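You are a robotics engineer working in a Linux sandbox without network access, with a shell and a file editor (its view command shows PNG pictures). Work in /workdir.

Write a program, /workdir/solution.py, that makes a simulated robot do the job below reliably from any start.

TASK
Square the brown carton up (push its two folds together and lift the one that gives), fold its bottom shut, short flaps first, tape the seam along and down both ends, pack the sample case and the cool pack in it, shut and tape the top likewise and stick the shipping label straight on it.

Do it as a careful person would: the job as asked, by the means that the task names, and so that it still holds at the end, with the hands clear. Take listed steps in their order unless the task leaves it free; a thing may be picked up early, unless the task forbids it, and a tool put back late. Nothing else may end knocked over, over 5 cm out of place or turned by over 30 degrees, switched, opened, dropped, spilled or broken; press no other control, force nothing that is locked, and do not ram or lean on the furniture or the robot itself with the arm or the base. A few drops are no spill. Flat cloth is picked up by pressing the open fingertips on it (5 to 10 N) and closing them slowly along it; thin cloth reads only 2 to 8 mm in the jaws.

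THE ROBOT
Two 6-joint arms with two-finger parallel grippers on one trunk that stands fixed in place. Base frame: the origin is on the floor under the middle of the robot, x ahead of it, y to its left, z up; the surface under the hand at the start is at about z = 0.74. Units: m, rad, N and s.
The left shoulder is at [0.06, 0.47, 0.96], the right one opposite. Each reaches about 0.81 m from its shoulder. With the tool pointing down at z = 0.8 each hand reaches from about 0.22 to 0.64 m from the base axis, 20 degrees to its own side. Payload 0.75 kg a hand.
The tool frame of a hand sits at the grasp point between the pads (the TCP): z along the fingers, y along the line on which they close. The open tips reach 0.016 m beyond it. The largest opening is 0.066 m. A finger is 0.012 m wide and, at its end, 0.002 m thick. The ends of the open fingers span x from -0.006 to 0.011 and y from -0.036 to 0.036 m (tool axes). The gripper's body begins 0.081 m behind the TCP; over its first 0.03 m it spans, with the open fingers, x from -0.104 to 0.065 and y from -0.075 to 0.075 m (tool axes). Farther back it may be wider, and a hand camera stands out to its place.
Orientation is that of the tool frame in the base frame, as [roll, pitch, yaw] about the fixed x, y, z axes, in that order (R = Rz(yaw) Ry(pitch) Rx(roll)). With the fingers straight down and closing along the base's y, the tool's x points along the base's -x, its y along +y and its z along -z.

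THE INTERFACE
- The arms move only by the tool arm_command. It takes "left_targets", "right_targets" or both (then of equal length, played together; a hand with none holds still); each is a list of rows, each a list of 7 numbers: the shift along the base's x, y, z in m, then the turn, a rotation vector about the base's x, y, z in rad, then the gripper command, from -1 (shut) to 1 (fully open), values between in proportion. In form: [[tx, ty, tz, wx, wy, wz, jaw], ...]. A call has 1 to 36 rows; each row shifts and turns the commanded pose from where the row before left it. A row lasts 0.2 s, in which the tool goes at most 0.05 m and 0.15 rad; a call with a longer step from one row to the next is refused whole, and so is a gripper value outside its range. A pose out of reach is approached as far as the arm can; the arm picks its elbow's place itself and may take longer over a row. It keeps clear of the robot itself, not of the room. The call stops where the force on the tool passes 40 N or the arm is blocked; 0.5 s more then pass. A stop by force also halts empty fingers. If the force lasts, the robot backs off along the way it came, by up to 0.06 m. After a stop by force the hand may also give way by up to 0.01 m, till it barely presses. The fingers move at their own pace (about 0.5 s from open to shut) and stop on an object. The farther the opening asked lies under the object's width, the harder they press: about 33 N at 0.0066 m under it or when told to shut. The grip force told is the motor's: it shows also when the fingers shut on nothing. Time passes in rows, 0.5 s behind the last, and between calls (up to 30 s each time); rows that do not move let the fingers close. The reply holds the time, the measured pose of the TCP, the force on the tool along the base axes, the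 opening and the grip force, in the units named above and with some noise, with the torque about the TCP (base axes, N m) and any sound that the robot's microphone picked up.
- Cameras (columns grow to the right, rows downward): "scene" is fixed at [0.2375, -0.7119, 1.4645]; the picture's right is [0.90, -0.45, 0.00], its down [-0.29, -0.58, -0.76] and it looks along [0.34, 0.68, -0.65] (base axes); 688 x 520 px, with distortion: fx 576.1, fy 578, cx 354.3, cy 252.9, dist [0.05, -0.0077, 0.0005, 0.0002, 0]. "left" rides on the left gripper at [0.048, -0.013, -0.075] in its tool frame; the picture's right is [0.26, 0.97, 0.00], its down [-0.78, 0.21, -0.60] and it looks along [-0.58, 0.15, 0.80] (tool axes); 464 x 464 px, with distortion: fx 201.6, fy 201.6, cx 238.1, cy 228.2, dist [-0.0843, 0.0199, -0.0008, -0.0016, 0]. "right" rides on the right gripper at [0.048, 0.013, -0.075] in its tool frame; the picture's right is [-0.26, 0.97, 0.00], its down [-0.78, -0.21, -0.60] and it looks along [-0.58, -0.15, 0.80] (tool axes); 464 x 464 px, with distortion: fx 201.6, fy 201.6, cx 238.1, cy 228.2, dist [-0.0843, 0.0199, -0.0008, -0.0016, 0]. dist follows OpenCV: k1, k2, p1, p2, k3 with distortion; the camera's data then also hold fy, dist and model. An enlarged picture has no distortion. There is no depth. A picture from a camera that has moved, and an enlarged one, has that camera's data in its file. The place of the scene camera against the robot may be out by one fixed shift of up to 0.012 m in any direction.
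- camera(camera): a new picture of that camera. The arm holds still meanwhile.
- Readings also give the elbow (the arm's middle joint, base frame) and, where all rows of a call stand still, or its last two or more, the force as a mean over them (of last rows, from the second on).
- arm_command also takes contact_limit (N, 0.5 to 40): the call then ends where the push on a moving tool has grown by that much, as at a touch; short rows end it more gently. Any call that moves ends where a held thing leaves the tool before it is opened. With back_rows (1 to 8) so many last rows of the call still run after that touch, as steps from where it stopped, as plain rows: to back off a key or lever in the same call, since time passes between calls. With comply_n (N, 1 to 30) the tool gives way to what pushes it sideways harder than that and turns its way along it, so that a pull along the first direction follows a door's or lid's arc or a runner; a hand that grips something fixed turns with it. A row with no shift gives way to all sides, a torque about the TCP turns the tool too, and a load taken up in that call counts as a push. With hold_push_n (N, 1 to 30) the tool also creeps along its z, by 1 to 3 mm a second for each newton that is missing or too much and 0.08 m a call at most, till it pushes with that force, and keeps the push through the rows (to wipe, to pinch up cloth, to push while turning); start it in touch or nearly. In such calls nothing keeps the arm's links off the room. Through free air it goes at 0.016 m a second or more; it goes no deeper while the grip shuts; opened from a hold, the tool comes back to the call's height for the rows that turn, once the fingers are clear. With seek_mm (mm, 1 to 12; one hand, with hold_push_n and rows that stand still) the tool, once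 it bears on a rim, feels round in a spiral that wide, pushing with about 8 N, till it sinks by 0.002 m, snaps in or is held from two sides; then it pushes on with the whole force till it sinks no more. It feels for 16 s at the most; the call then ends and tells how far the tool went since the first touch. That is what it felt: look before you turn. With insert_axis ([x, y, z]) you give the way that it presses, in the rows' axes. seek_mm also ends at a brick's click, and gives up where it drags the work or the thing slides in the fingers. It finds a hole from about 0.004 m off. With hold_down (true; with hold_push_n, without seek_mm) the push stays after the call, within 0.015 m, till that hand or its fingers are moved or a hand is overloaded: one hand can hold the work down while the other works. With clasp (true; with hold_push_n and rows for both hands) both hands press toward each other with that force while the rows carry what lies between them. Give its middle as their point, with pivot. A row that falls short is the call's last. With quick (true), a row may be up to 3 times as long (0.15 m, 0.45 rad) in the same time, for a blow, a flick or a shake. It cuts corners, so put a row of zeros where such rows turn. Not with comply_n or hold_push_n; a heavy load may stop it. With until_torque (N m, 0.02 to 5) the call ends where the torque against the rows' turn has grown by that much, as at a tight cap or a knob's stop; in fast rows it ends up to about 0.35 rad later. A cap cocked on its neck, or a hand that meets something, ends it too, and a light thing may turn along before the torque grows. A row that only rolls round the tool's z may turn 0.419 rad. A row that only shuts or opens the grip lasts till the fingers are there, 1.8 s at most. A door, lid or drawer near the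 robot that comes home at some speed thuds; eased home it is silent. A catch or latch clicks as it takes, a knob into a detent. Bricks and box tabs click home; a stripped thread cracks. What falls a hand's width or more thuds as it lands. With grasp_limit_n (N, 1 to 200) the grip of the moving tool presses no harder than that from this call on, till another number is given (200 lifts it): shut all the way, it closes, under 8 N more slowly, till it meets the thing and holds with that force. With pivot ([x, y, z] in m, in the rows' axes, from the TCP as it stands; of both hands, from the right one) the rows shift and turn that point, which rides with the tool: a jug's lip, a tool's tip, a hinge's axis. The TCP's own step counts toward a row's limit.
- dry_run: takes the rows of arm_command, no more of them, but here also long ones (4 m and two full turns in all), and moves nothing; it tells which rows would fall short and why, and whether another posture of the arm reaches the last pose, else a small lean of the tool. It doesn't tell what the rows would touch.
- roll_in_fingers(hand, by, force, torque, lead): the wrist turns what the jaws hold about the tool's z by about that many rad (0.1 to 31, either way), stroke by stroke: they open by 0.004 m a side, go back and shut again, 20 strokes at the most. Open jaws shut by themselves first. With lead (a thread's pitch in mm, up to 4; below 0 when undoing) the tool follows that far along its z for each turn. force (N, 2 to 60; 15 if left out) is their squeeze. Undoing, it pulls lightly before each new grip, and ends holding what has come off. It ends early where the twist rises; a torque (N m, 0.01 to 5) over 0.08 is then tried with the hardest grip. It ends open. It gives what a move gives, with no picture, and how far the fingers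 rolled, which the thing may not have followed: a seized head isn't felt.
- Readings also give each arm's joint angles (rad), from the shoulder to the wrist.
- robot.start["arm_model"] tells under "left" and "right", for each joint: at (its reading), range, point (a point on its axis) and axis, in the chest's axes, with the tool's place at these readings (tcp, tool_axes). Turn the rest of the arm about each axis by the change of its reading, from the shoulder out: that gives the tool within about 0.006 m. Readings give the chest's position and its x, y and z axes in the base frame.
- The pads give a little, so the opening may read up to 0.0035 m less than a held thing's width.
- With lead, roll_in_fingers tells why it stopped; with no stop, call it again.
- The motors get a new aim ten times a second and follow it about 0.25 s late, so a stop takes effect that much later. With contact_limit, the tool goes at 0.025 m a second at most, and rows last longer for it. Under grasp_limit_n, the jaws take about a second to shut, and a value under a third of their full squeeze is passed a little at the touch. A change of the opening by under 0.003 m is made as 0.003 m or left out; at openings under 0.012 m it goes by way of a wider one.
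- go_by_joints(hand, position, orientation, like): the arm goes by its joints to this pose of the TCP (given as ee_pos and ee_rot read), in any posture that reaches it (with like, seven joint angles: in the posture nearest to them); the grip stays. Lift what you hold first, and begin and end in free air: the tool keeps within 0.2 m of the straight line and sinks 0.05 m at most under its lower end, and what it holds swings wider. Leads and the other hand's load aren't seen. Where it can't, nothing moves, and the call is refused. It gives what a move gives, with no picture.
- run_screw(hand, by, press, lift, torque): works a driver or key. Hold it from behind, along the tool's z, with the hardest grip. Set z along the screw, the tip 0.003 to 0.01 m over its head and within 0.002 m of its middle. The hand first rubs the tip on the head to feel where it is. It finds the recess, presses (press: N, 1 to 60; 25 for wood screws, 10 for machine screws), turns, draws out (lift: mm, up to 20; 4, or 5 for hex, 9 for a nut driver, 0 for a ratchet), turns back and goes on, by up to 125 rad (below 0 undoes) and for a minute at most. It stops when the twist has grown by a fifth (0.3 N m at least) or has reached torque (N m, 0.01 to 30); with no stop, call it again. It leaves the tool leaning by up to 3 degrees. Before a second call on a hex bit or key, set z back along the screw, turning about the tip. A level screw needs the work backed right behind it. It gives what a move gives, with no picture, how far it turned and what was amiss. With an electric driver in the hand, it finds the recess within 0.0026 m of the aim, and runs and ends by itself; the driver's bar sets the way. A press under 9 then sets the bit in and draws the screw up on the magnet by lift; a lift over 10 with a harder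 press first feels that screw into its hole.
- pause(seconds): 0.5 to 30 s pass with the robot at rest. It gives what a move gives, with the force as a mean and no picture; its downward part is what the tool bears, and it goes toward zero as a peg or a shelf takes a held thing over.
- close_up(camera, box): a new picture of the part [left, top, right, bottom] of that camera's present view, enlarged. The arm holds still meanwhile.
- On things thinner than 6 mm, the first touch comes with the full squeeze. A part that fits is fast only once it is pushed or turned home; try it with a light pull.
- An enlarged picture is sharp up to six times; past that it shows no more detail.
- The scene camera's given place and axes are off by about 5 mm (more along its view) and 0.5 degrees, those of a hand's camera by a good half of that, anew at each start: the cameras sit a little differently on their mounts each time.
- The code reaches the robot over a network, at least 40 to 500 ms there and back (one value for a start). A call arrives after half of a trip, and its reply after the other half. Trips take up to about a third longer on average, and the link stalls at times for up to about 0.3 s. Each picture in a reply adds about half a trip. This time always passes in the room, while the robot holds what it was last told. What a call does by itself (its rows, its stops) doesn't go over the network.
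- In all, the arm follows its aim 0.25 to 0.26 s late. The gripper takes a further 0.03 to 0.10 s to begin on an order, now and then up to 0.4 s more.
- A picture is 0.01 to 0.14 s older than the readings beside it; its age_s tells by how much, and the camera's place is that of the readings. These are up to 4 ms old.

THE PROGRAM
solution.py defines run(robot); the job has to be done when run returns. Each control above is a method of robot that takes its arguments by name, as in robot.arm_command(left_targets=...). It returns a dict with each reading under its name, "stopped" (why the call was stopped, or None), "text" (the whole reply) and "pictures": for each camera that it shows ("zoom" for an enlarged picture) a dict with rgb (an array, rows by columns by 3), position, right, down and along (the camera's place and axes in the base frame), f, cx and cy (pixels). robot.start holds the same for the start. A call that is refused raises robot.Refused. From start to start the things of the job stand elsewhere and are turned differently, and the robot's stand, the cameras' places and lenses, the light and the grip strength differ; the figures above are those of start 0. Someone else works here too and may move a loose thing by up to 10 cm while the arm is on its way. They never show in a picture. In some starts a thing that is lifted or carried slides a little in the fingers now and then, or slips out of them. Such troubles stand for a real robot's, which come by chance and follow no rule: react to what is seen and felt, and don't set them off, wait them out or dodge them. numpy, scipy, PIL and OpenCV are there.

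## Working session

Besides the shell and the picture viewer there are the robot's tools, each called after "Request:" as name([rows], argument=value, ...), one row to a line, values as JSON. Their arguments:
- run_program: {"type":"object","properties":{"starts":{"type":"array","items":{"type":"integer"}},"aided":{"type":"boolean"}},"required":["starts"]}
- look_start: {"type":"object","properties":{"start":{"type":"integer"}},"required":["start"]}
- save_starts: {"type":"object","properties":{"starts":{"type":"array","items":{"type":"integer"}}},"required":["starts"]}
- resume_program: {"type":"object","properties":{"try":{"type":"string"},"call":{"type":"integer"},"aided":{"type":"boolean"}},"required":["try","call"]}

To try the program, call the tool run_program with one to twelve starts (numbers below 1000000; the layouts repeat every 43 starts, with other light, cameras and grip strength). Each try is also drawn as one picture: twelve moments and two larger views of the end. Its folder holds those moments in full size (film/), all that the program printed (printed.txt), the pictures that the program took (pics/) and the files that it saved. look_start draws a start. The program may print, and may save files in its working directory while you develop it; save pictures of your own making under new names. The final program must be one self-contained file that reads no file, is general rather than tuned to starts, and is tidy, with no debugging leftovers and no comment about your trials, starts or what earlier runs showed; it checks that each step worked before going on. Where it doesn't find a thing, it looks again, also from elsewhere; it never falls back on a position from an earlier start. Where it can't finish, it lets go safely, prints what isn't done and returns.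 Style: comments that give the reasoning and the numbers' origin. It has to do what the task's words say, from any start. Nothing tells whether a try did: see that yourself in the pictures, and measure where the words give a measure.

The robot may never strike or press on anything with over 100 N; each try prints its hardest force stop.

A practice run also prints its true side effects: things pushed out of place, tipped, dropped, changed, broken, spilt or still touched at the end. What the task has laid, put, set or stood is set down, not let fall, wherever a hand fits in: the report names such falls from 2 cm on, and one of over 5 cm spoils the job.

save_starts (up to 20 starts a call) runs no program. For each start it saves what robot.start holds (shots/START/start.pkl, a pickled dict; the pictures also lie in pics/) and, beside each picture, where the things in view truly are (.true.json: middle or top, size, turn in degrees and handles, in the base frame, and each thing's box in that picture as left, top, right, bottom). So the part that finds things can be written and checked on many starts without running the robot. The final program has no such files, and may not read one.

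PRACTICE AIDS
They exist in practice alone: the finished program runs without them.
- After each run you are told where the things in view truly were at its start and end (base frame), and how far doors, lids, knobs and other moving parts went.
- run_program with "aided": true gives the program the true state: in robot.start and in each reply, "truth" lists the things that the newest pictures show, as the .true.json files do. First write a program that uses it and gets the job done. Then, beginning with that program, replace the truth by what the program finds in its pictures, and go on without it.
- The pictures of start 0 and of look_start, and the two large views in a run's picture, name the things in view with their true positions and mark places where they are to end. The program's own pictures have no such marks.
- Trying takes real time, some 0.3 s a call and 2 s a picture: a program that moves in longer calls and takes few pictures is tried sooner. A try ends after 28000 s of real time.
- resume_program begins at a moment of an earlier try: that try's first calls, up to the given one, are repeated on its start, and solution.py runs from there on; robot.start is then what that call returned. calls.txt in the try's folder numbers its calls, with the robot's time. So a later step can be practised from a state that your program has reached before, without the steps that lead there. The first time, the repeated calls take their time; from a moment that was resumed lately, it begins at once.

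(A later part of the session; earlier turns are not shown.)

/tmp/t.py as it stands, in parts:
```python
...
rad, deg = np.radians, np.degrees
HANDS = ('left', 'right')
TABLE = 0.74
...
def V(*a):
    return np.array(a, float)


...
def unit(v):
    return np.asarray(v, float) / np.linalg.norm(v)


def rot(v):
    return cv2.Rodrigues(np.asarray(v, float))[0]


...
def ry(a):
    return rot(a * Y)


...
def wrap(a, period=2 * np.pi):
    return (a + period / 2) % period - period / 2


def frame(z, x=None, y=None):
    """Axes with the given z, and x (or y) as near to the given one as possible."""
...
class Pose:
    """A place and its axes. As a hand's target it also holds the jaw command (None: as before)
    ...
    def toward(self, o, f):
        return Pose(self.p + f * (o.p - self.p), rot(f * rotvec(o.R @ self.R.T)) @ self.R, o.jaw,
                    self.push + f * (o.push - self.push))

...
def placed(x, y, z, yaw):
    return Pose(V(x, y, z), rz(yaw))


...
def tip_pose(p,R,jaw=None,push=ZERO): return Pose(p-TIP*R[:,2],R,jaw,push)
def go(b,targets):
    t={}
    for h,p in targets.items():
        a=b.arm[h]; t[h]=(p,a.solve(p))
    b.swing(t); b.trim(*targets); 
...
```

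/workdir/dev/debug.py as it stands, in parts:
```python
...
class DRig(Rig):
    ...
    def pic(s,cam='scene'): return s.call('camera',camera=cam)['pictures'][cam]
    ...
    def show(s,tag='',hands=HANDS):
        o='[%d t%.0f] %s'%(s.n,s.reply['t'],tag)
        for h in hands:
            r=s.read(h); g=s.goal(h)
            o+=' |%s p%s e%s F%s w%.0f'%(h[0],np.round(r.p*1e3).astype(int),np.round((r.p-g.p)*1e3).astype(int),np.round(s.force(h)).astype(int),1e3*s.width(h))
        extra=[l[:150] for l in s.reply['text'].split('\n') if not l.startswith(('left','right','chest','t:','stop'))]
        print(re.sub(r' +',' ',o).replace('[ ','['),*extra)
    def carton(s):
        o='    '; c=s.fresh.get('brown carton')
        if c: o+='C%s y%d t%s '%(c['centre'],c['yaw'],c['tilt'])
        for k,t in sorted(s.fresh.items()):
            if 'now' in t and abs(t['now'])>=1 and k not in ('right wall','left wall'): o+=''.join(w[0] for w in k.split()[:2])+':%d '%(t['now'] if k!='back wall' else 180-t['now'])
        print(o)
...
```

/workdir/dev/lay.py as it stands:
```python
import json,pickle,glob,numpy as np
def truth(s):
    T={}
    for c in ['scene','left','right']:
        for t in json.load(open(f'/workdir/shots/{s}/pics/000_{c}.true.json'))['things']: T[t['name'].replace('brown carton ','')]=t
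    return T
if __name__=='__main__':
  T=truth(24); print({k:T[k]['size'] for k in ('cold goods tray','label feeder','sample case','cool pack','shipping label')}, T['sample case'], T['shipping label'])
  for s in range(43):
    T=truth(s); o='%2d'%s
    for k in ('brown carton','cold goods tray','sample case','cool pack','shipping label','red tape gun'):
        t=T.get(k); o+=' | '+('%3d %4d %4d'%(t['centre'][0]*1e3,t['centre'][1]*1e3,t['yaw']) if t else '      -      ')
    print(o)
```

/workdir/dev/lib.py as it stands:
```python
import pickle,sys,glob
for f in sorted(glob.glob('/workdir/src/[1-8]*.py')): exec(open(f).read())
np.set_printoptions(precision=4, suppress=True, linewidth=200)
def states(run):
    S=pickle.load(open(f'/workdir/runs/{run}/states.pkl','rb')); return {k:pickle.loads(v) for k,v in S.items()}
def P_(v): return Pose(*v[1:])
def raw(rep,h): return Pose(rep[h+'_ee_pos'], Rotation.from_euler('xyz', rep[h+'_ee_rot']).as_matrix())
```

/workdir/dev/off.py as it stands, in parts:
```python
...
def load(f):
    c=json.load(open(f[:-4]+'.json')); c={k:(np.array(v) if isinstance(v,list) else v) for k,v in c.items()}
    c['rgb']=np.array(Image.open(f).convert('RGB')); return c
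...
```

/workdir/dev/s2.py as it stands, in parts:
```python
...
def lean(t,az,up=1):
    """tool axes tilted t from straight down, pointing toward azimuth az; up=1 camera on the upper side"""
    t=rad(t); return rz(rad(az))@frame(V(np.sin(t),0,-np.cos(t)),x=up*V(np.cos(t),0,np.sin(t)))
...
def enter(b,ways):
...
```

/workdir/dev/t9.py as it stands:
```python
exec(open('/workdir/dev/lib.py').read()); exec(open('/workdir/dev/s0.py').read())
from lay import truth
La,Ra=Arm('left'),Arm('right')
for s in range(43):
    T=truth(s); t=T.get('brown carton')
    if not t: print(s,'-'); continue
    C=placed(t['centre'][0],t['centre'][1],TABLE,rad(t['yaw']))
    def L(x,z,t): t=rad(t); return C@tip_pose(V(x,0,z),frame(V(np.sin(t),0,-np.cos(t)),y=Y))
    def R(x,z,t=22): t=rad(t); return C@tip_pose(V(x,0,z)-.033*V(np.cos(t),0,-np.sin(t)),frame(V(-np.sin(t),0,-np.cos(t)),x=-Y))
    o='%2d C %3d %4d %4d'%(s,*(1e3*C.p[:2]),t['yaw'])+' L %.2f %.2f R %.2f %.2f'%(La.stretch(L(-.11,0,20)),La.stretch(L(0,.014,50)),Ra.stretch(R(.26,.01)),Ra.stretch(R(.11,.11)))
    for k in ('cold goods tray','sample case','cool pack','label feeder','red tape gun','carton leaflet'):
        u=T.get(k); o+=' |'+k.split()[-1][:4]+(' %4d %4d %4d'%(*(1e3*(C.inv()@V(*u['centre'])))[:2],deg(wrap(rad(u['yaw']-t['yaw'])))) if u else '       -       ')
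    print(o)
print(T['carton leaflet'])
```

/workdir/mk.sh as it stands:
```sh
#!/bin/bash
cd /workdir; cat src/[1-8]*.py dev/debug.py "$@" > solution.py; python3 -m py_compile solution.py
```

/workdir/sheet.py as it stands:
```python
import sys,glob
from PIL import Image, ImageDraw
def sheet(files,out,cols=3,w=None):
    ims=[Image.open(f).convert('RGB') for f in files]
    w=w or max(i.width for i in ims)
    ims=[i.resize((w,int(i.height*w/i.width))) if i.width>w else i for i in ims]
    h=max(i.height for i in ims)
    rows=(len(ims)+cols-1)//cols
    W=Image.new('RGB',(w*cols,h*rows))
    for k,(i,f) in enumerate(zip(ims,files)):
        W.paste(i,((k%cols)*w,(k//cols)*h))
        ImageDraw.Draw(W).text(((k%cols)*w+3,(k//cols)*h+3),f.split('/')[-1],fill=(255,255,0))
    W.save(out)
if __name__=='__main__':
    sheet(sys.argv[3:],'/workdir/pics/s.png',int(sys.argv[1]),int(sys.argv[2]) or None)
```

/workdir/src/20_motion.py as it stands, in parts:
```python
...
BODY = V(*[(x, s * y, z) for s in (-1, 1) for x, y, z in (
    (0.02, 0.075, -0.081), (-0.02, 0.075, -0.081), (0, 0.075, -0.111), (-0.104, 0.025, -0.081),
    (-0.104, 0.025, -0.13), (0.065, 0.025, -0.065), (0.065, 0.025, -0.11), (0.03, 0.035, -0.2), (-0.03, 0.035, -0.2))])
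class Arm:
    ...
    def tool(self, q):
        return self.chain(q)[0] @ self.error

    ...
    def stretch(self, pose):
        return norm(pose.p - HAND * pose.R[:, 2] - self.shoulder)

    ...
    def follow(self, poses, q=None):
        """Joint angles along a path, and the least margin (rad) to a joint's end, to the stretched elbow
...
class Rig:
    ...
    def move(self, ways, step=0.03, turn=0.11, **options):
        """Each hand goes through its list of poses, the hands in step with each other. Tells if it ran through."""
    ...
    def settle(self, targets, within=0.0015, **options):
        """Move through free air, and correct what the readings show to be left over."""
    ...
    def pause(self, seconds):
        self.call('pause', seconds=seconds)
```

```bash
cd /workdir; python3 dev/t9.py; python3 sheet.py 3 520 shots/24/pics/000_{scene,left,right}.png shots/13/pics/000_{scene,left,right}.png; cat shots/24/pics/000_scene.true.json | head -c 1500
```

```text
 0 C 366  -53  -80 L 0.44 0.46 R 0.38 0.43 |tray -338  109  -11 |case -327  160  -11 |pack -349   58  -11 |feed -219  303    6 |gun       -        |leaf       -       
 1 C 386 -147  -78 L 0.52 0.54 R 0.39 0.41 |tray -289   70  -24 |case -267  118  -24 |pack -311   23  -24 |feed -189  271    0 |gun  364    8   81 |leaf       -       
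 2 C 467  -78  -90 L 0.55 0.56 R 0.42 0.48 |tray -273  -17   81 |case -324   -9   81 |pack -221  -26   81 |feed -218  195    0 |gun       -        |leaf       -       
 3 C 416 -115  -87 L 0.53 0.55 R 0.37 0.43 |tray -284  -10  -95 |case -233  -15  -95 |pack -336   -4  -95 |feed -181  233    9 |gun  377    5  103 |leaf       -       
4 -
 5 C 374   19 -105 L 0.45 0.47 R 0.30 0.44 |tray -274  -83    9 |case -283  -33    9 |pack -266 -135    9 |feed -297  128   22 |gun       -        |leaf       -       
 6 C 409 -155  -59 L 0.53 0.55 R 0.51 0.48 |tray -280  223 -119 |case -236  196 -119 |pack -326  249 -119 |feed       -        |gun  355 -115   35 |leaf  309  303  -15
 7 C 412  -85 -106 L 0.55 0.57 R 0.28 0.40 |tray -243  -73  108 |case -292  -91  108 |pack -193  -57  108 |feed -293  112   44 |gun       -        |leaf       -       
 8 C 478  -57 -115 L 0.61 0.62 R 0.32 0.45 |tray -207 -107   20 |case -226  -59   20 |pack -189 -156   20 |feed -299   89   38 |gun  329  171  136 |leaf       -       
 9 C 363   29  -75 L 0.37 0.39 R 0.43 0.50 |tray -240  113  -27 |case -217  159  -27 |pack -264   66  -27 |feed -163  322  -13 |gun  351  -26   73 |leaf       -       
10 -
11 C 410   12  -97 L 0.46 0.48 R 0.36 0.47 |tray -240  -22 -167 |case -229  -73 -167 |pack -251   28 -167 |feed -255  189   11 |gun       -        |leaf       -       
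12 C 469 -102  -93 L 0.57 0.59 R 0.40 0.46 |tray -230  -88    4 |case -235  -36    4 |pack -225 -140    4 |feed -196  154  -20 |gun       -        |leaf       -       
13 C 460 -177 -130 L 0.72 0.73 R 0.21 0.36 |tray -247 -260  -45 |case -209 -224  -45 |pack -284 -297  -45 |feed -326  -57   55 |gun       -        |leaf       -       
14 C 384  -48  -53 L 0.43 0.45 R 0.54 0.52 |tray -215  139  -36 |case -183  181  -36 |pack -246   98  -36 |feed  -98  301  -20 |gun  270 -212   53 |leaf       -       
15 C 417 -128  -90 L 0.55 0.56 R 0.36 0.41 |tray -229  -42   89 |case -281  -41   89 |pack -177  -43   89 |feed -217  195    0 |gun  372   39   90 |leaf       -       
16 C 394 -148  -77 L 0.53 0.55 R 0.40 0.42 |tray -283   69   90 |case -335   69   90 |pack -231   69   90 |feed -217  269  -42 |gun  358  -10   77 |leaf       -       
17 C 422 -172 -114 L 0.64 0.66 R 0.24 0.35 |tray -291 -157   13 |case -302 -106   13 |pack -278 -208   13 |feed -320   80    2 |gun       -        |leaf       -       
18 C 407 -139  -70 L 0.52 0.54 R 0.45 0.45 |tray -268  127  -11 |case -258  179  -11 |pack -278   76  -11 |feed -115  320   -8 |gun       -        |leaf       -       
19 C 333   41 -102 L 0.40 0.41 R 0.29 0.44 |tray -250  -35  111 |case -298  -55  111 |pack -201  -17  111 |feed -226  205   -2 |gun       -        |leaf   54  398   11
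20 C 348  -99  -60 L 0.45 0.48 R 0.45 0.45 |tray -207  131  152 |case -230   85  152 |pack -182  177  152 |feed       -        |gun  322 -117   67 |leaf  256  302  -38
21 C 368 -186  -82 L 0.55 0.57 R 0.35 0.37 |tray -268   33  -92 |case -216   32  -92 |pack -321   35  -92 |feed -193  223    0 |gun  387  -36   80 |leaf       -       
22 C 343 -108  -85 L 0.48 0.50 R 0.31 0.37 |tray -260   20  -11 |case -249   72  -11 |pack -270  -29  -11 |feed -228  265  -33 |gun  326   51   80 |leaf       -       
23 C 467  -28  -90 L 0.51 0.53 R 0.43 0.51 |tray -254  -30  -87 |case -201  -28  -87 |pack -306  -32  -87 |feed -218  195    0 |gun  372   39   90 |leaf       -       
24 C 367  -28  -90 L 0.44 0.46 R 0.33 0.43 |tray -248   -5    0 |case -248   46    0 |pack -248  -56    0 |feed -218  195    0 |gun  372   39   90 |leaf       -       
25 C 367  -78  -90 L 0.48 0.50 R 0.32 0.40 |tray -343    6  -82 |case -292   13  -82 |pack -394   -1  -82 |feed -218  195    0 |gun       -        |leaf       -       
26 C 400 -127  -97 L 0.55 0.57 R 0.30 0.38 |tray -235  -18    8 |case -242   32    8 |pack -228  -70    8 |feed -290  189  -11 |gun       -        |leaf       -       
27 C 367  -28  -90 L 0.44 0.46 R 0.33 0.43 |tray -323    6 -100 |case -271   -4 -100 |pack -374   16 -100 |feed -218  195    0 |gun       -        |leaf       -       
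28 C 417  -78  -90 L 0.51 0.53 R 0.37 0.44 |tray -336  -21  103 |case -387  -33  103 |pack -285  -10  103 |feed -218  195    0 |gun  371   40   90 |leaf       -       
29 C 406 -194 -101 L 0.62 0.63 R 0.29 0.35 |tray       -        |case -272   14   15 |pack -244  -86   15 |feed       -        |gun  348  107  111 |leaf   74  408   20
30 C 418  -65  -62 L 0.46 0.48 R 0.52 0.52 |tray -313  151   86 |case -365  153   86 |pack -262  148   86 |feed -167  328   -6 |gun  308 -115   58 |leaf       -       
31 C 408 -106  -86 L 0.52 0.54 R 0.37 0.43 |tray -262   91    6 |case -267  143    6 |pack -255   38    6 |feed -247  312    0 |gun  359   59   66 |leaf       -       
32 C 395  -75  -63 L 0.46 0.48 R 0.49 0.49 |tray -244   93  -33 |case -215  136  -33 |pack -272   49  -33 |feed -118  263   -8 |gun       -        |leaf       -       
33 C 342 -109  -76 L 0.47 0.49 R 0.36 0.39 |tray -294   91 -122 |case -250   63 -122 |pack -337  120 -122 |feed -198  292  -11 |gun       -        |leaf       -       
34 C 459 -137  -82 L 0.57 0.59 R 0.44 0.47 |tray -276  -39  -94 |case -224  -44  -94 |pack -328  -36  -94 |feed -198  195   -2 |gun  363  -42   58 |leaf       -       
35 C 370   21 -102 L 0.44 0.45 R 0.31 0.45 |tray -223  -53    6 |case -228   -1    6 |pack -218 -104    6 |feed -157  180    6 |gun       -        |leaf       -       
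36 C 375 -158  -83 L 0.53 0.55 R 0.35 0.38 |tray -294   48    0 |case -293   99    0 |pack -294   -4    0 |feed       -        |gun  367   36   86 |leaf       -       
37 C 383 -130  -97 L 0.54 0.56 R 0.29 0.37 |tray       -        |case -325  -32   90 |pack -221  -32   90 |feed       -        |gun       -        |leaf       -       
38 C 345 -101  -53 L 0.46 0.48 R 0.49 0.46 |tray -213  205 -108 |case -163  189 -108 |pack -262  221 -108 |feed  -12  317  -29 |gun       -        |leaf       -       
39 C 367 -128  -90 L 0.52 0.53 R 0.31 0.37 |tray -248   -5    0 |case -248   46    0 |pack -248  -56    0 |feed -218  195    0 |gun  372   39   90 |leaf       -       
40 C 367  -78  -90 L 0.48 0.50 R 0.32 0.40 |tray -248   -5    0 |case -248   46    0 |pack -248  -56    0 |feed -218  195    0 |gun       -        |leaf       -       
41 C 367 -128  -90 L 0.52 0.53 R 0.31 0.37 |tray -248   -5    0 |case -248   46    0 |pack -248  -56    0 |feed -218  195    0 |gun       -        |leaf       -       
42 C 367  -78  -90 L 0.48 0.50 R 0.32 0.40 |tray -248   -5    0 |case -248   46    0 |pack -248  -56    0 |feed       -        |gun       -        |leaf       -       
{"time_s": 0.0, "things": [{"name": "brown carton", "centre": [0.367, -0.028, 0.742], "size": [0.21, 0.101, 0.004], "yaw": -90.0, "tilt": 0, "foot_top_z": [0.74, 0.743]}, {"name": "sample case", "centre": [0.414, 0.22, 0.771], "size": [0.13, 0.052, 0.054], "yaw": -90.0, "tilt": 0, "foot_top_z": [0.744, 0.798], "box": [202, 232, 263, 269]}, {"name": "brown carton inside", "top": [0.322, -0.028, 0.816], "size": [0.198, 0.133], "yaw": -90.0}, {"name": "cool pack", "centre": [0.31, 0.22, 0.761], "size": [0.14, 0.052, 0.034], "yaw": -90.0, "tilt": 0, "foot_top_z": [0.744, 0.778], "box": [198, 286, 272, 323]}, {"name": "shipping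 label", "centre": [0.536, 0.19, 0.815], "size": [0.076, 0.114, 0.0], "yaw": -90.0, "tilt": 0, "foot_top_z": [0.814, 0.816], "box": [205, 154, 252, 217]}, {"name": "brown carton left wall", "centre": [0.367, 0.005, 0.748], "moves": "turns", "axis": [-1.0, 0.0, 0.0], "pivot": [0.367, -0.068, 0.749], "now": 2.0, "shut_open": [90.0, 0.0], "box": [299, 236, 375, 289]}, {"name": "brown carton left bottom flap", "centre": [0.283, 0.005, 0.748], "handles": [[0.255, -0.019, 0.749]], "moves": "turns", "axis": [0.0, -1.0, 0.03], "pivot": [0.32, 0.005, 0.748], "now": 0.0, "shut_open": [90.0, 0.0], "box": [308, 277, 382, 324]}, {"name": "brown carton front bottom flap", "centre": [0.279, -0.028, 0.742], "handles": [[0.251, 0.006, 0.742]], "moves": "turns", "axis": [0.0, 1.0, 0.0], "pivot": [0.316, -0.028, 0.742], "now": 0.0, "shut_open": [90.0, 0.0], "box": [314, 279, 4Traceback (most recent call last):
  File "/workdir/dev/t9.py", line 14, in <module>
    print(T['carton leaflet'])
          ~^^^^^^^^^^^^^^^^^^
KeyError: 'carton leaflet'
```

View /workdir/pics/s.png

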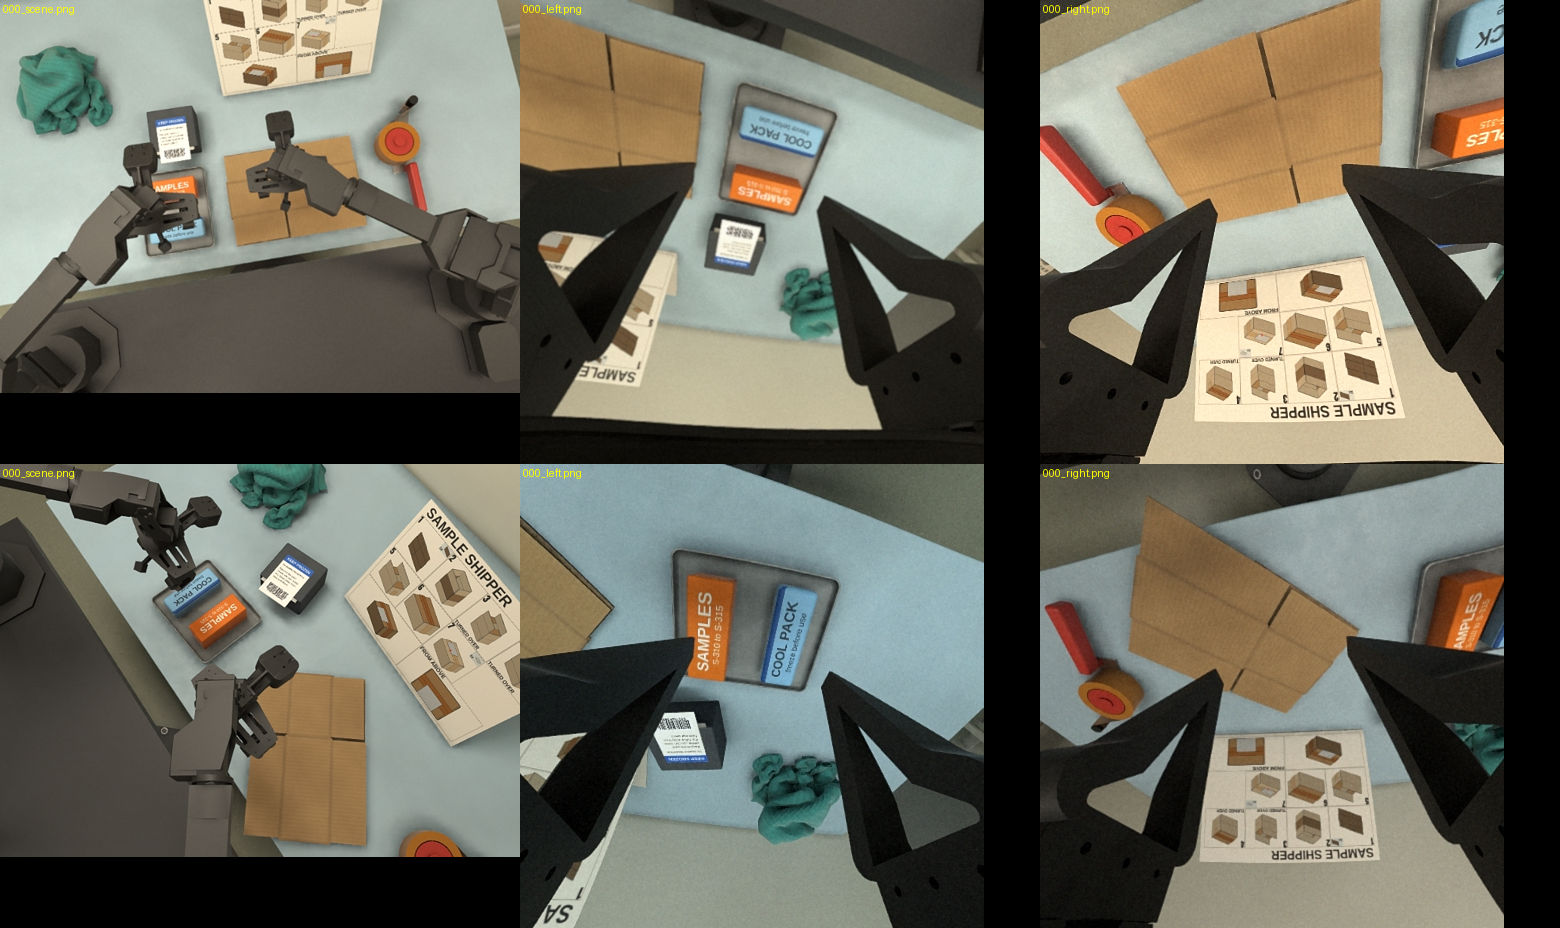

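```bash
cd /workdir; python3 - <<'E'
import sys; sys.path.insert(0,'dev')
from lay import truth
import json,pickle,numpy as np
print(sorted({truth(s)['brown carton']['foot_top_z'][0] for s in range(46) if 'brown carton' in truth(s)}))
T=truth(24)
for k,t in T.items(): print(k,{a:b for a,b in t.items() if a not in('name','box','moves','shut_open')})
print(truth(6)['carton leaflet'])
P=[]
for s in range(46):
    st=pickle.load(open(f'shots/{s}/start.pkl','rb')); c=st['pictures']['scene']
    P.append([*c['position'],*c['along'],c['f'],*st['left_ee_pos'],*st['right_ee_pos']])
np.set_printoptions(precision=2,suppress=True,linewidth=200); P=np.array(P); print(P.min(0));print(P.max(0)); print(P[:16,:7])
print({k:(v if k!='rgb' else v.shape) for k,v in st['pictures']['left'].items()})
E
cat > dev/e40.py <<'E'
def gaze(p,target,roll):
    """tool at p whose camera has target in the free half of its picture"""
    d=unit(target-p)
    for _ in range(3):
        R=frame(d,x=unit(V(-1,0,0))*0+np.cross(np.cross(d,-Z if False else Z),d)) if False else None
        h=unit(V(d[0],d[1],0)); up=np.cross(np.cross(d,Z),d)
        R=rot(d*rad(roll))@frame(d,x=up)@ry(rad(16))
        d=unit(target-(p+R@V(.048,0,-.075)))
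    return Pose(p,R,1)
def main(b):
    t=b.T.get('brown carton'); C=placed(*t['centre'][:2],TABLE,rad(t['yaw'])); M=C@V(.07,0,0)
    rng=np.random.default_rng(1)
    park=dict(left=Pose(V(.25,.36,1.03),lean(10,0,-1),1),right=Pose(V(.25,-.42,1.03),lean(10,0,-1),1))
    go(b,park); b.pic(); b.pic('left'); b.pic('right')
    for h in HANDS:
        a=b.arm[h]; n=0
        for _ in range(3000):
            az=rng.uniform(0,2*np.pi); el=rad(rng.uniform(35,85)); d=rng.uniform(.2,.34)
            p=M+d*V(np.cos(az)*np.cos(el),np.sin(az)*np.cos(el),np.sin(el))
            if p[2]<.9 or p[0]>.52 or p[0]<.25: continue
            P=gaze(p,M,rng.uniform(-180,180)); q,m=a.follow([P])
            B=P@BODY
            if m<.25 or a.stretch(P)>.54 or B[:,0].min()<.2 or B[:,0].max()>.58 or B[:,2].min()<.88: continue
            if min(a.tool(a.q+(q[0]-a.q)*f).p[2] for f in np.linspace(0,1,9))<.88: continue
            go(b,{h:P}); b.pause(.5); b.pic(h); b.show('v',[h]); n+=1
            if n==9: break
        go(b,{h:park[h]})
    b.pic()
    # drag
    C2=placed(.385,-.11,TABLE,rad(-88))
    if abs(wrap(C2.yaw-C.yaw))<.3: C2=placed(C.p[0],C.p[1],TABLE,C.yaw+.15)
    spot=dict(left=V(-.06,-.04,.009),right=V(.17,0,.012))
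    def F(h,K,z,f=0):
        p=K@spot[h]; d=p-b.arm[h].shoulder
        return tip_pose(p+z*Z,lean(42 if h=='left' else 15,deg(np.arctan2(d[1],d[0])),1 if h=='left' else -1),-1,-f*Z)
    enter(b,{h:[F(h,C,.15),F(h,C,0),F(h,C2,0)] for h in HANDS})
    b.settle({h:F(h,C,.02) for h in HANDS})
    b.move({h:[F(h,C,0),F(h,C,0,5)] for h in HANDS},step=.005); b.show('pressed'); b.carton()
    for f in (.25,.5,.75,1):
        b.move({h:F(h,C.toward(C2,f),0,5) for h in HANDS},step=.008); b.show('drag'); b.carton(); print(C.toward(C2,f).p,deg(C.toward(C2,f).yaw))
    b.move({h:[F(h,C2,0),F(h,C2,.1)] for h in HANDS}); b.carton(); b.pic()
E
./mk.sh dev/s[0-5].py dev/e40.py
```

```text
[0.74]
brown carton {'centre': [0.367, -0.028, 0.742], 'size': [0.21, 0.101, 0.004], 'yaw': -90.0, 'tilt': 0, 'foot_top_z': [0.74, 0.743]}
sample case {'centre': [0.414, 0.22, 0.771], 'size': [0.13, 0.052, 0.054], 'yaw': -90.0, 'tilt': 0, 'foot_top_z': [0.744, 0.798]}
inside {'top': [0.322, -0.028, 0.816], 'size': [0.198, 0.133], 'yaw': -90.0}
cool pack {'centre': [0.31, 0.22, 0.761], 'size': [0.14, 0.052, 0.034], 'yaw': -90.0, 'tilt': 0, 'foot_top_z': [0.744, 0.778]}
shipping label {'centre': [0.536, 0.19, 0.815], 'size': [0.076, 0.114, 0.0], 'yaw': -90.0, 'tilt': 0, 'foot_top_z': [0.814, 0.816]}
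left wall {'centre': [0.367, 0.005, 0.748], 'axis': [-1.0, 0.0, 0.0], 'pivot': [0.367, -0.068, 0.749], 'now': 2.0}
left bottom flap {'centre': [0.283, 0.005, 0.748], 'handles': [[0.255, -0.019, 0.749]], 'axis': [0.0, -1.0, 0.03], 'pivot': [0.32, 0.005, 0.748], 'now': 0.0}
front bottom flap {'centre': [0.279, -0.028, 0.742], 'handles': [[0.251, 0.006, 0.742]], 'axis': [0.0, 1.0, 0.0], 'pivot': [0.316, -0.028, 0.742], 'now': 0.0}
back wall {'centre': [0.367, -0.173, 0.751], 'axis': [-1.0, 0.0, 0.0], 'pivot': [0.367, -0.278, 0.749], 'now': 178.0}
left top flap {'centre': [0.451, 0.005, 0.748], 'handles': [[0.479, 0.005, 0.748]], 'axis': [0.0, 1.0, -0.03], 'pivot': [0.414, 0.005, 0.748], 'now': 0.0}
back bottom flap {'centre': [0.279, -0.173, 0.751], 'handles': [[0.251, -0.207, 0.751]], 'axis': [0.0, -1.0, 0.0], 'pivot': [0.316, -0.173, 0.751], 'now': 0.0}
front top flap {'centre': [0.455, -0.028, 0.742], 'handles': [[0.483, -0.028, 0.742]], 'axis': [0.0, -1.0, 0.0], 'pivot': [0.418, -0.028, 0.742], 'now': 0.0}
back top flap {'centre': [0.455, -0.173, 0.751], 'handles': [[0.483, -0.173, 0.751]], 'axis': [0.0, 1.0, 0.0], 'pivot': [0.418, -0.173, 0.751], 'now': 0.0}
cold goods tray {'centre': [0.362, 0.22, 0.748], 'size': [0.18, 0.22, 0.016], 'yaw': -90.0, 'tilt': 0, 'foot_top_z': [0.74, 0.756]}
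label feeder {'centre': [0.562, 0.19, 0.777], 'size': [0.12, 0.118, 0.075], 'yaw': -90.0, 'tilt': 0, 'foot_top_z': [0.74, 0.815]}
red tape gun {'centre': [0.407, -0.4, 0.769], 'size': [0.307, 0.125, 0.058], 'yaw': 0.0, 'tilt': 0, 'foot_top_z': [0.74, 0.798], 'handles': [[0.313, -0.417, 0.769]]}
{'name': 'carton leaflet', 'centre': [0.829, -0.264, 0.873], 'size': [0.42, 0.193, 0.265], 'yaw': -74.0, 'tilt': 0, 'foot_top_z': [0.74, 1.005], 'box': [190, 233, 421, 424]}
[ -0.32  -0.75   1.38   0.11  -0.47  -0.99 380.9    0.26   0.03   0.95   0.26  -0.32   0.95]
[  0.34   0.58   2.14   0.7    0.74  -0.56 703.3    0.43   0.66   1.08   0.45   0.01   1.08]
[[  0.24  -0.71   1.46   0.34   0.68  -0.65 576.1 ]
 [  0.12  -0.28   1.77   0.33   0.15  -0.93 571.4 ]
 [  0.28   0.02   1.79   0.22  -0.02  -0.97 570.3 ]
 [  0.27  -0.31   1.78   0.22   0.24  -0.95 578.1 ]
 [  0.3   -0.21   1.75   0.23   0.14  -0.96 547.5 ]
 [  0.29   0.15   1.73   0.12  -0.05  -0.99 484.9 ]
 [  0.29  -0.3    1.81   0.2    0.14  -0.97 536.4 ]
 [  0.29  -0.3    1.77   0.2    0.28  -0.94 550.8 ]
 [  0.22   0.1    1.73   0.35  -0.11  -0.93 590.2 ]
 [ -0.09  -0.02   2.05   0.39   0.05  -0.92 703.3 ]
 [  0.26  -0.01   1.79   0.18  -0.02  -0.98 572.  ]
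 [  0.02   0.4    1.62   0.45  -0.42  -0.79 610.3 ]
 [  0.31   0.08   1.74   0.18  -0.15  -0.97 444.  ]
 [  0.28  -0.28   1.72   0.19   0.26  -0.95 576.9 ]
 [ -0.04  -0.06   2.06   0.34   0.02  -0.94 703.3 ]
 [  0.25  -0.19   1.77   0.2    0.12  -0.97 560.1 ]]
{'position': array([0.36, 0.23, 1.1 ]), 'right': array([-0.25,  0.97,  0.01]), 'down': array([0.78, 0.2 , 0.59]), 'along': array([ 0.57,  0.16, -0.81]), 'f': 201.6, 'cx': 238.1, 'cy': 228.2, 'fy': 201.6, 'dist': array([-0.08,  0.02, -0.  , -0.  ,  0.  ]), 'model': 'radial', 'age_s': 0.02, 'rgb': (464, 464, 3)}
```

Request:
run_program(starts=[13,302,17,201], aided=true)

```text
start 13: the program ran to its end; ended at 131 s after 64 calls; force stops 0; side effects: none; picture: runs/069_start13/film.png
truly, at the start (base frame, m): brown carton middle [0.46, -0.177, 0.742], turned -130.0 degrees; sample case middle [0.423, 0.128, 0.771], turned -176.0 degrees; brown carton inside top [0.426, -0.149, 0.816], turned -130.0 degrees; cool pack middle [0.415, 0.232, 0.761], turned -176.0 degrees; shipping label middle [0.601, 0.103, 0.815], turned -74.0 degrees; cold goods tray middle [0.419, 0.18, 0.748], turned -176.0 degrees; brown carton back bottom flap middle [0.299, -0.231, 0.751], turned to 0.0 degrees (shut 90.0, open 0.0); brown carton front bottom flap middle [0.393, -0.121, 0.742], turned to 0.0 degrees (shut 90.0, open 0.0); brown carton left bottom flap middle [0.417, -0.098, 0.748], turned to 0.0 degrees (shut 90.0, open 0.0); brown carton back wall middle [0.366, -0.288, 0.751], turned to 178.0 degrees (shut 90.0, open 0.0); brown carton left wall middle [0.481, -0.153, 0.748], turned to 2.0 degrees (shut 90.0, open 0.0); label feeder middle [0.626, 0.11, 0.777], turned -74.0 degrees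; brown carton back top flap middle [0.433, -0.345, 0.751], turned to 0.0 degrees (shut 90.0, open 0.0); brown carton front top flap middle [0.526, -0.234, 0.742], turned to 0.0 degrees (shut 90.0, open 0.0); brown carton left top flap middle [0.545, -0.207, 0.748], turned to 0.0 degrees (shut 90.0, open 0.0)
truly, at the end (base frame, m): sample case middle [0.423, 0.128, 0.771], turned -176.0 degrees; brown carton inside top [0.426, -0.149, 0.816], turned -130.0 degrees; cool pack middle [0.415, 0.232, 0.761], turned -176.0 degrees; shipping label middle [0.601, 0.103, 0.815], turned -74.0 degrees; brown carton right wall middle [0.345, -0.313, 0.744], turned to 2.0 degrees (shut 90.0, open 0.0); brown carton right top flap middle [0.409, -0.367, 0.744], turned to -0.0 degrees (shut 90.0, open 0.0); brown carton back wall middle [0.366, -0.288, 0.751], turned to 178.0 degrees (shut 90.0, open 0.0); brown carton right bottom flap middle [0.281, -0.259, 0.744], turned to -0.0 degrees (shut 90.0, open 0.0); brown carton back top flap middle [0.433, -0.345, 0.751], turned to 0.0 degrees (shut 90.0, open 0.0); brown carton back bottom flap middle [0.299, -0.231, 0.751], turned to 0.0 degrees (shut 90.0, open 0.0); red tape gun middle [0.439, -0.53, 0.769], turned -22.0 degrees; cold goods tray middle [0.419, 0.18, 0.748], turned -176.0 degrees; brown carton front top flap middle [0.526, -0.234, 0.742], turned to 0.0 degrees (shut 90.0, open 0.0); brown carton front bottom flap middle [0.393, -0.121, 0.742], turned to 0.0 degrees (shut 90.0, open 0.0)
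truly, parts that move: brown carton back bottom flap turns from 90 (shut) to 0 (open) degrees: 0 at the start, 0 to 0 on the way, 0 at the end; brown carton front bottom flap turns from 90 (shut) to 0 (open) degrees: 0 at the start, 0 to 0 on the way, 0 at the end; brown carton left bottom flap turns from 90 (shut) to 0 (open) degrees: 0 at the start, 0 to 0 on the way, 0 at the end; brown carton back wall turns from 90 (shut) to 0 (open) degrees: 178 at the start, 178 to 178 on the way, 178 at the end; brown carton left wall turns from 90 (shut) to 0 (open) degrees: 2 at the start, 2 to 2 on the way, 2 at the end; brown carton back top flap turns from 90 (shut) to 0 (open) degrees: 0 at the start, 0 to 0 on the way, 0 at the end; brown carton front top flap turns from 90 (shut) to 0 (open) degrees: 0 at the start, 0 to 0 on the way, 0 at the end; brown carton left top flap turns from 90 (shut) to 0 (open) degrees: 0 at the start, 0 to 0 on the way, 0 at the end

start 302: the program ran to its end; ended at 146 s after 65 calls; force stops 0; side effects: none; picture: runs/069_start302/film.png
truly, at the start (base frame, m): brown carton middle [0.386, -0.147, 0.742], turned -78.0 degrees; sample case middle [0.446, 0.139, 0.771], turned -103.0 degrees; brown carton inside top [0.342, -0.156, 0.816], turned -78.0 degrees; cool pack middle [0.344, 0.163, 0.761], turned -103.0 degrees; shipping label middle [0.586, 0.09, 0.815], turned -79.0 degrees; cold goods tray middle [0.395, 0.151, 0.748], turned -103.0 degrees; brown carton back wall middle [0.416, -0.288, 0.751], turned to 178.0 degrees (shut 90.0, open 0.0); brown carton back bottom flap middle [0.331, -0.307, 0.751], turned to 0.0 degrees (shut 90.0, open 0.0); brown carton front bottom flap middle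 [0.3, -0.165, 0.742], turned to 0.0 degrees (shut 90.0, open 0.0); brown carton left wall middle [0.379, -0.115, 0.748], turned to 2.0 degrees (shut 90.0, open 0.0); brown carton left bottom flap middle [0.297, -0.132, 0.748], turned to 0.0 degrees (shut 90.0, open 0.0); brown carton left top flap middle [0.46, -0.097, 0.748], turned to 0.0 degrees (shut 90.0, open 0.0); brown carton back top flap middle [0.502, -0.27, 0.751], turned to 0.0 degrees (shut 90.0, open 0.0); brown carton front top flap middle [0.471, -0.128, 0.742], turned to 0.0 degrees (shut 90.0, open 0.0); label feeder middle [0.612, 0.095, 0.777], turned -79.0 degrees; red tape gun middle [0.47, -0.502, 0.769], turned 4.0 degrees
truly, at the end (base frame, m): brown carton middle [0.386, -0.147, 0.742], turned -78.0 degrees; sample case middle [0.446, 0.139, 0.771], turned -103.0 degrees; brown carton inside top [0.342, -0.156, 0.816], turned -78.0 degrees; cool pack middle [0.344, 0.163, 0.761], turned -103.0 degrees; shipping label middle [0.586, 0.09, 0.815], turned -79.0 degrees; brown carton back bottom flap middle [0.331, -0.307, 0.751], turned to 0.0 degrees (shut 90.0, open 0.0); brown carton back wall middle [0.416, -0.288, 0.751], turned to 178.0 degrees (shut 90.0, open 0.0); red tape gun middle [0.47, -0.502, 0.769], turned 4.0 degrees; cold goods tray middle [0.395, 0.151, 0.748], turned -103.0 degrees; brown carton front bottom flap middle [0.3, -0.165, 0.742], turned to 0.0 degrees (shut 90.0, open 0.0); brown carton left bottom flap middle [0.297, -0.132, 0.748], turned to 0.0 degrees (shut 90.0, open 0.0); brown carton back top flap middle [0.502, -0.27, 0.751], turned to 0.0 degrees (shut 90.0, open 0.0); brown carton left wall middle [0.379, -0.115, 0.748], turned to 2.0 degrees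 (shut 90.0, open 0.0)
truly, parts that move: brown carton back wall turns from 90 (shut) to 0 (open) degrees: 178 at the start, 178 to 178 on the way, 178 at the end; brown carton back bottom flap turns from 90 (shut) to 0 (open) degrees: 0 at the start, 0 to 0 on the way, 0 at the end; brown carton front bottom flap turns from 90 (shut) to 0 (open) degrees: 0 at the start, 0 to 0 on the way, 0 at the end; brown carton left wall turns from 90 (shut) to 0 (open) degrees: 2 at the start, 2 to 2 on the way, 2 at the end; brown carton left bottom flap turns from 90 (shut) to 0 (open) degrees: 0 at the start, 0 to 0 on the way, 0 at the end; brown carton left top flap turns from 90 (shut) to 0 (open) degrees: 0 at the start, 0 to 0 on the way, 0 at the end; brown carton back top flap turns from 90 (shut) to 0 (open) degrees: 0 at the start, 0 to 0 on the way, 0 at the end; brown carton front top flap turns from 90 (shut) to 0 (open) degrees: 0 at the start, 0 to 0 on the way, 0 at the end

start 17: the program ran to its end; ended at 131 s after 64 calls; force stops 0; side effects: none; picture: runs/069_start17/film.png
truly, at the start (base frame, m): brown carton middle [0.422, -0.172, 0.742], turned -114.0 degrees; sample case middle [0.448, 0.148, 0.771], turned -101.0 degrees; brown carton inside top [0.381, -0.153, 0.816], turned -114.0 degrees; cool pack middle [0.345, 0.167, 0.761], turned -101.0 degrees; shipping label middle [0.602, 0.097, 0.815], turned -112.0 degrees; cold goods tray middle [0.397, 0.158, 0.748], turned -101.0 degrees; brown carton left bottom flap middle [0.359, -0.107, 0.748], turned to 0.0 degrees (shut 90.0, open 0.0); brown carton front bottom flap middle [0.342, -0.135, 0.742], turned to 0.0 degrees (shut 90.0, open 0.0); brown carton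 left wall middle [0.435, -0.142, 0.748], turned to 2.0 degrees (shut 90.0, open 0.0); label feeder middle [0.626, 0.088, 0.777], turned -112.0 degrees; brown carton back bottom flap middle [0.282, -0.267, 0.751], turned to 0.0 degrees (shut 90.0, open 0.0); brown carton back wall middle [0.362, -0.304, 0.751], turned to 178.0 degrees (shut 90.0, open 0.0); brown carton left top flap middle [0.511, -0.176, 0.748], turned to 0.0 degrees (shut 90.0, open 0.0); brown carton front top flap middle [0.501, -0.208, 0.742], turned to 0.0 degrees (shut 90.0, open 0.0); brown carton back top flap middle [0.442, -0.34, 0.751], turned to 0.0 degrees (shut 90.0, open 0.0)
truly, at the end (base frame, m): sample case middle [0.448, 0.148, 0.771], turned -101.0 degrees; brown carton inside top [0.381, -0.153, 0.816], turned -114.0 degrees; cool pack middle [0.345, 0.167, 0.761], turned -101.0 degrees; shipping label middle [0.602, 0.097, 0.815], turned -112.0 degrees; brown carton right bottom flap middle [0.272, -0.299, 0.744], turned to -0.0 degrees (shut 90.0, open 0.0); brown carton right wall middle [0.348, -0.333, 0.744], turned to 2.0 degrees (shut 90.0, open 0.0); brown carton back bottom flap middle [0.282, -0.267, 0.751], turned to 0.0 degrees (shut 90.0, open 0.0); brown carton back wall middle [0.362, -0.304, 0.751], turned to 178.0 degrees (shut 90.0, open 0.0); brown carton back top flap middle [0.442, -0.34, 0.751], turned to 0.0 degrees (shut 90.0, open 0.0); cold goods tray middle [0.397, 0.158, 0.748], turned -101.0 degrees; red tape gun middle [0.491, -0.506, 0.769], turned -14.0 degrees; brown carton front bottom flap middle [0.342, -0.135, 0.742], turned to 0.0 degrees (shut 90.0, open 0.0); brown carton left bottom flap middle [0.359, -0.107, 0.748], turned to 0.0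 degrees (shut 90.0, open 0.0); brown carton left wall middle [0.435, -0.142, 0.748], turned to 2.0 degrees (shut 90.0, open 0.0); brown carton front top flap middle [0.501, -0.208, 0.742], turned to 0.0 degrees (shut 90.0, open 0.0)
truly, parts that move: brown carton left bottom flap turns from 90 (shut) to 0 (open) degrees: 0 at the start, 0 to 0 on the way, 0 at the end; brown carton front bottom flap turns from 90 (shut) to 0 (open) degrees: 0 at the start, 0 to 0 on the way, 0 at the end; brown carton left wall turns from 90 (shut) to 0 (open) degrees: 2 at the start, 2 to 2 on the way, 2 at the end; brown carton back bottom flap turns from 90 (shut) to 0 (open) degrees: 0 at the start, 0 to 0 on the way, 0 at the end; brown carton back wall turns from 90 (shut) to 0 (open) degrees: 178 at the start, 178 to 178 on the way, 178 at the end; brown carton left top flap turns from 90 (shut) to 0 (open) degrees: 0 at the start, 0 to 0 on the way, 0 at the end; brown carton front top flap turns from 90 (shut) to 0 (open) degrees: 0 at the start, 0 to 0 on the way, 0 at the end; brown carton back top flap turns from 90 (shut) to 0 (open) degrees: 0 at the start, 0 to 0 on the way, 0 at the end

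start 201: the program ran to its end; ended at 146 s after 65 calls; force stops 0; side effects: none; picture: runs/069_start201/film.png
truly, at the start (base frame, m): brown carton middle [0.406, -0.194, 0.742], turned -101.0 degrees; sample case middle [0.472, 0.071, 0.771], turned -85.0 degrees; brown carton inside top [0.362, -0.186, 0.816], turned -101.0 degrees; cool pack middle [0.368, 0.062, 0.761], turned -85.0 degrees; shipping label middle [0.606, 0.064, 0.815], turned -69.0 degrees; brown carton back wall middle [0.38, -0.337, 0.751], turned to 178.0 degrees (shut 90.0, open 0.0); brown carton back top flap middle [0.466, -0.353, 0.751], turned to 0.0 degrees (shut 90.0, open 0.0); brown carton back bottom flap middle [0.294, -0.321, 0.751], turned to 0.0 degrees (shut 90.0, open 0.0); brown carton front top flap middle [0.492, -0.21, 0.742], turned to 0.0 degrees (shut 90.0, open 0.0); brown carton left wall middle [0.412, -0.162, 0.748], turned to 2.0 degrees (shut 90.0, open 0.0); brown carton left top flap middle [0.494, -0.177, 0.748], turned to 0.0 degrees (shut 90.0, open 0.0); brown carton front bottom flap middle [0.32, -0.178, 0.742], turned to 0.0 degrees (shut 90.0, open 0.0); brown carton left bottom flap middle [0.33, -0.147, 0.748], turned to 0.0 degrees (shut 90.0, open 0.0); red tape gun middle [0.445, -0.557, 0.769], turned 10.0 degrees; cold goods tray middle [0.42, 0.066, 0.748], turned -85.0 degrees; carton leaflet middle [0.793, -0.345, 0.873], turned -81.0 degrees
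truly, at the end (base frame, m): brown carton middle [0.406, -0.194, 0.742], turned -101.0 degrees; sample case middle [0.472, 0.071, 0.771], turned -85.0 degrees; brown carton inside top [0.362, -0.186, 0.816], turned -101.0 degrees; cool pack middle [0.368, 0.062, 0.761], turned -85.0 degrees; shipping label middle [0.606, 0.064, 0.815], turned -69.0 degrees; brown carton back bottom flap middle [0.294, -0.321, 0.751], turned to 0.0 degrees (shut 90.0, open 0.0); brown carton back wall middle [0.38, -0.337, 0.751], turned to 178.0 degrees (shut 90.0, open 0.0); brown carton back top flap middle [0.466, -0.353, 0.751], turned to 0.0 degrees (shut 90.0, open 0.0); red tape gun middle [0.445, -0.557, 0.769], turned 10.0 degrees; brown carton front bottom flap middle [0.32, -0.178, 0.742], turned to 0.0 degrees (shut 90.0, open 0.0); brown carton left bottom flap middle [0.33, -0.147, 0.748], turned to 0.0 degrees (shut 90.0, open 0.0); brown carton left wall middle [0.412, -0.162, 0.748], turned to 2.0 degrees (shut 90.0, open 0.0); brown carton front top flap middle [0.492, -0.21, 0.742], turned to 0.0 degrees (shut 90.0, open 0.0); cold goods tray middle [0.42, 0.066, 0.748], turned -85.0 degrees; brown carton left top flap middle [0.494, -0.177, 0.748], turned to 0.0 degrees (shut 90.0, open 0.0)
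truly, parts that move: brown carton back wall turns from 90 (shut) to 0 (open) degrees: 178 at the start, 178 to 178 on the way, 178 at the end; brown carton back top flap turns from 90 (shut) to 0 (open) degrees: 0 at the start, 0 to 0 on the way, 0 at the end; brown carton back bottom flap turns from 90 (shut) to 0 (open) degrees: 0 at the start, 0 to 0 on the way, 0 at the end; brown carton front top flap turns from 90 (shut) to 0 (open) degrees: 0 at the start, 0 to 0 on the way, 0 at the end; brown carton left wall turns from 90 (shut) to 0 (open) degrees: 2 at the start, 2 to 2 on the way, 2 at the end; brown carton left top flap turns from 90 (shut) to 0 (open) degrees: 0 at the start, 0 to 0 on the way, 0 at the end; brown carton front bottom flap turns from 90 (shut) to 0 (open) degrees: 0 at the start, 0 to 0 on the way, 0 at the end; brown carton left bottom flap turns from 90 (shut) to 0 (open) degrees: 0 at the start, 0 to 0 on the way, 0 at the end
```

```bash
cd /workdir; for s in 13 302; do tail -n 19 runs/069_start$s/log.txt | cut -c1-200; done; python3 sheet.py 6 280 $(ls runs/069_start302/pics/*.png | grep -v /000_)
```

```text
[11 t27] v |l p[378 4 906] e[0 0 -1] F[1 -1 1] w66
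[14 t32] v |l p[384 -80 928] e[0 0 0] F[-3 5 1] w66
[17 t36] v |l p[329 -74 1031] e[0 0 0] F[1 -2 -3] w66
[21 t48] v |l p[367 -77 944] e[0 0 0] F[1 0 2] w66
[25 t59] v |l p[324 19 940] e[0 0 0] F[4 -5 -2] w66
[28 t63] v |l p[422 -4 943] e[0 -1 0] F[-5 3 1] w66
[31 t70] v |l p[351 -51 923] e[0 0 0] F[5 -7 0] w66
[34 t76] v |l p[306 -35 969] e[0 0 0] F[3 -6 -2] w66
[38 t86] v |r p[374 -290 1018] e[1 1 0] F[-3 -2 -1] w66
[41 t90] v |r p[356 -274 1026] e[0 0 0] F[-3 -2 -2] w66
[44 t94] v |r p[454 -263 940] e[1 0 0] F[-6 -1 0] w66
[47 t97] v |r p[420 -316 1027] e[-1 0 0] F[5 0 0] w66
[50 t102] v |r p[326 -238 1007] e[0 0 0] F[4 3 0] w66
[53 t106] v |r p[368 -222 1072] e[0 0 1] F[-4 -3 -3] w66
[56 t110] v |r p[432 -329 999] e[0 0 0] F[0 0 2] w66
[59 t115] v |r p[324 -233 1058] e[0 0 0] F[4 2 3] w66
[62 t122] v |r p[389 -447 968] e[0 0 0] F[0 0 3] w66
   left margin -0.14 stretch 0.570 [1.  0.9 0.9 0.  0.7 3.1] [ 1.1  0.8  1.7 -0.  -0.   3.1]
GUARD
[11 t26] v |l p[365 20 907] e[0 0 0] F[0 0 1] w66
[14 t32] v |l p[370 -65 929] e[0 -1 0] F[-3 4 1] w66
[17 t40] v |l p[384 -37 916] e[0 0 0] F[-4 5 0] w66
[20 t48] v |l p[312 -62 1030] e[0 0 1] F[2 -2 -2] w66
[24 t60] v |l p[353 -61 944] e[-1 0 -1] F[1 -1 2] w66
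[28 t71] v |l p[310 34 940] e[1 0 0] F[3 -3 -2] w66
[31 t75] v |l p[411 11 942] e[0 0 0] F[-5 4 0] w66
[34 t82] v |l p[332 -34 923] e[0 0 0] F[3 -5 -1] w66
[38 t91] v |r p[471 -320 1013] e[0 0 0] F[-6 -1 -2] w66
[41 t96] v |r p[407 -182 943] e[1 0 0] F[-4 -4 -1] w66
[44 t100] v |r p[414 -283 975] e[-1 1 0] F[6 2 0] w66
[47 t104] v |r p[354 -329 1004] e[0 0 0] F[5 0 1] w66
[51 t116] v |r p[402 -190 982] e[0 0 0] F[-4 -4 -2] w66
[54 t125] v |r p[345 -301 1031] e[0 0 0] F[4 1 1] w66
[57 t132] v |r p[366 -213 1022] e[0 0 0] F[-3 -4 -2] w66
[60 t138] v |r p[377 -202 1024] e[0 0 0] F[-3 -2 0] w66
[63 t142] v |r p[386 -184 983] e[1 0 0] F[-3 -3 -1] w66
   left margin -0.09 stretch 0.495 [ 1.1  0.6  1.4  0.   0.4 -3.1] [ 1.1  0.9  1.4 -0.   0.1 -3.1]
GUARD
```

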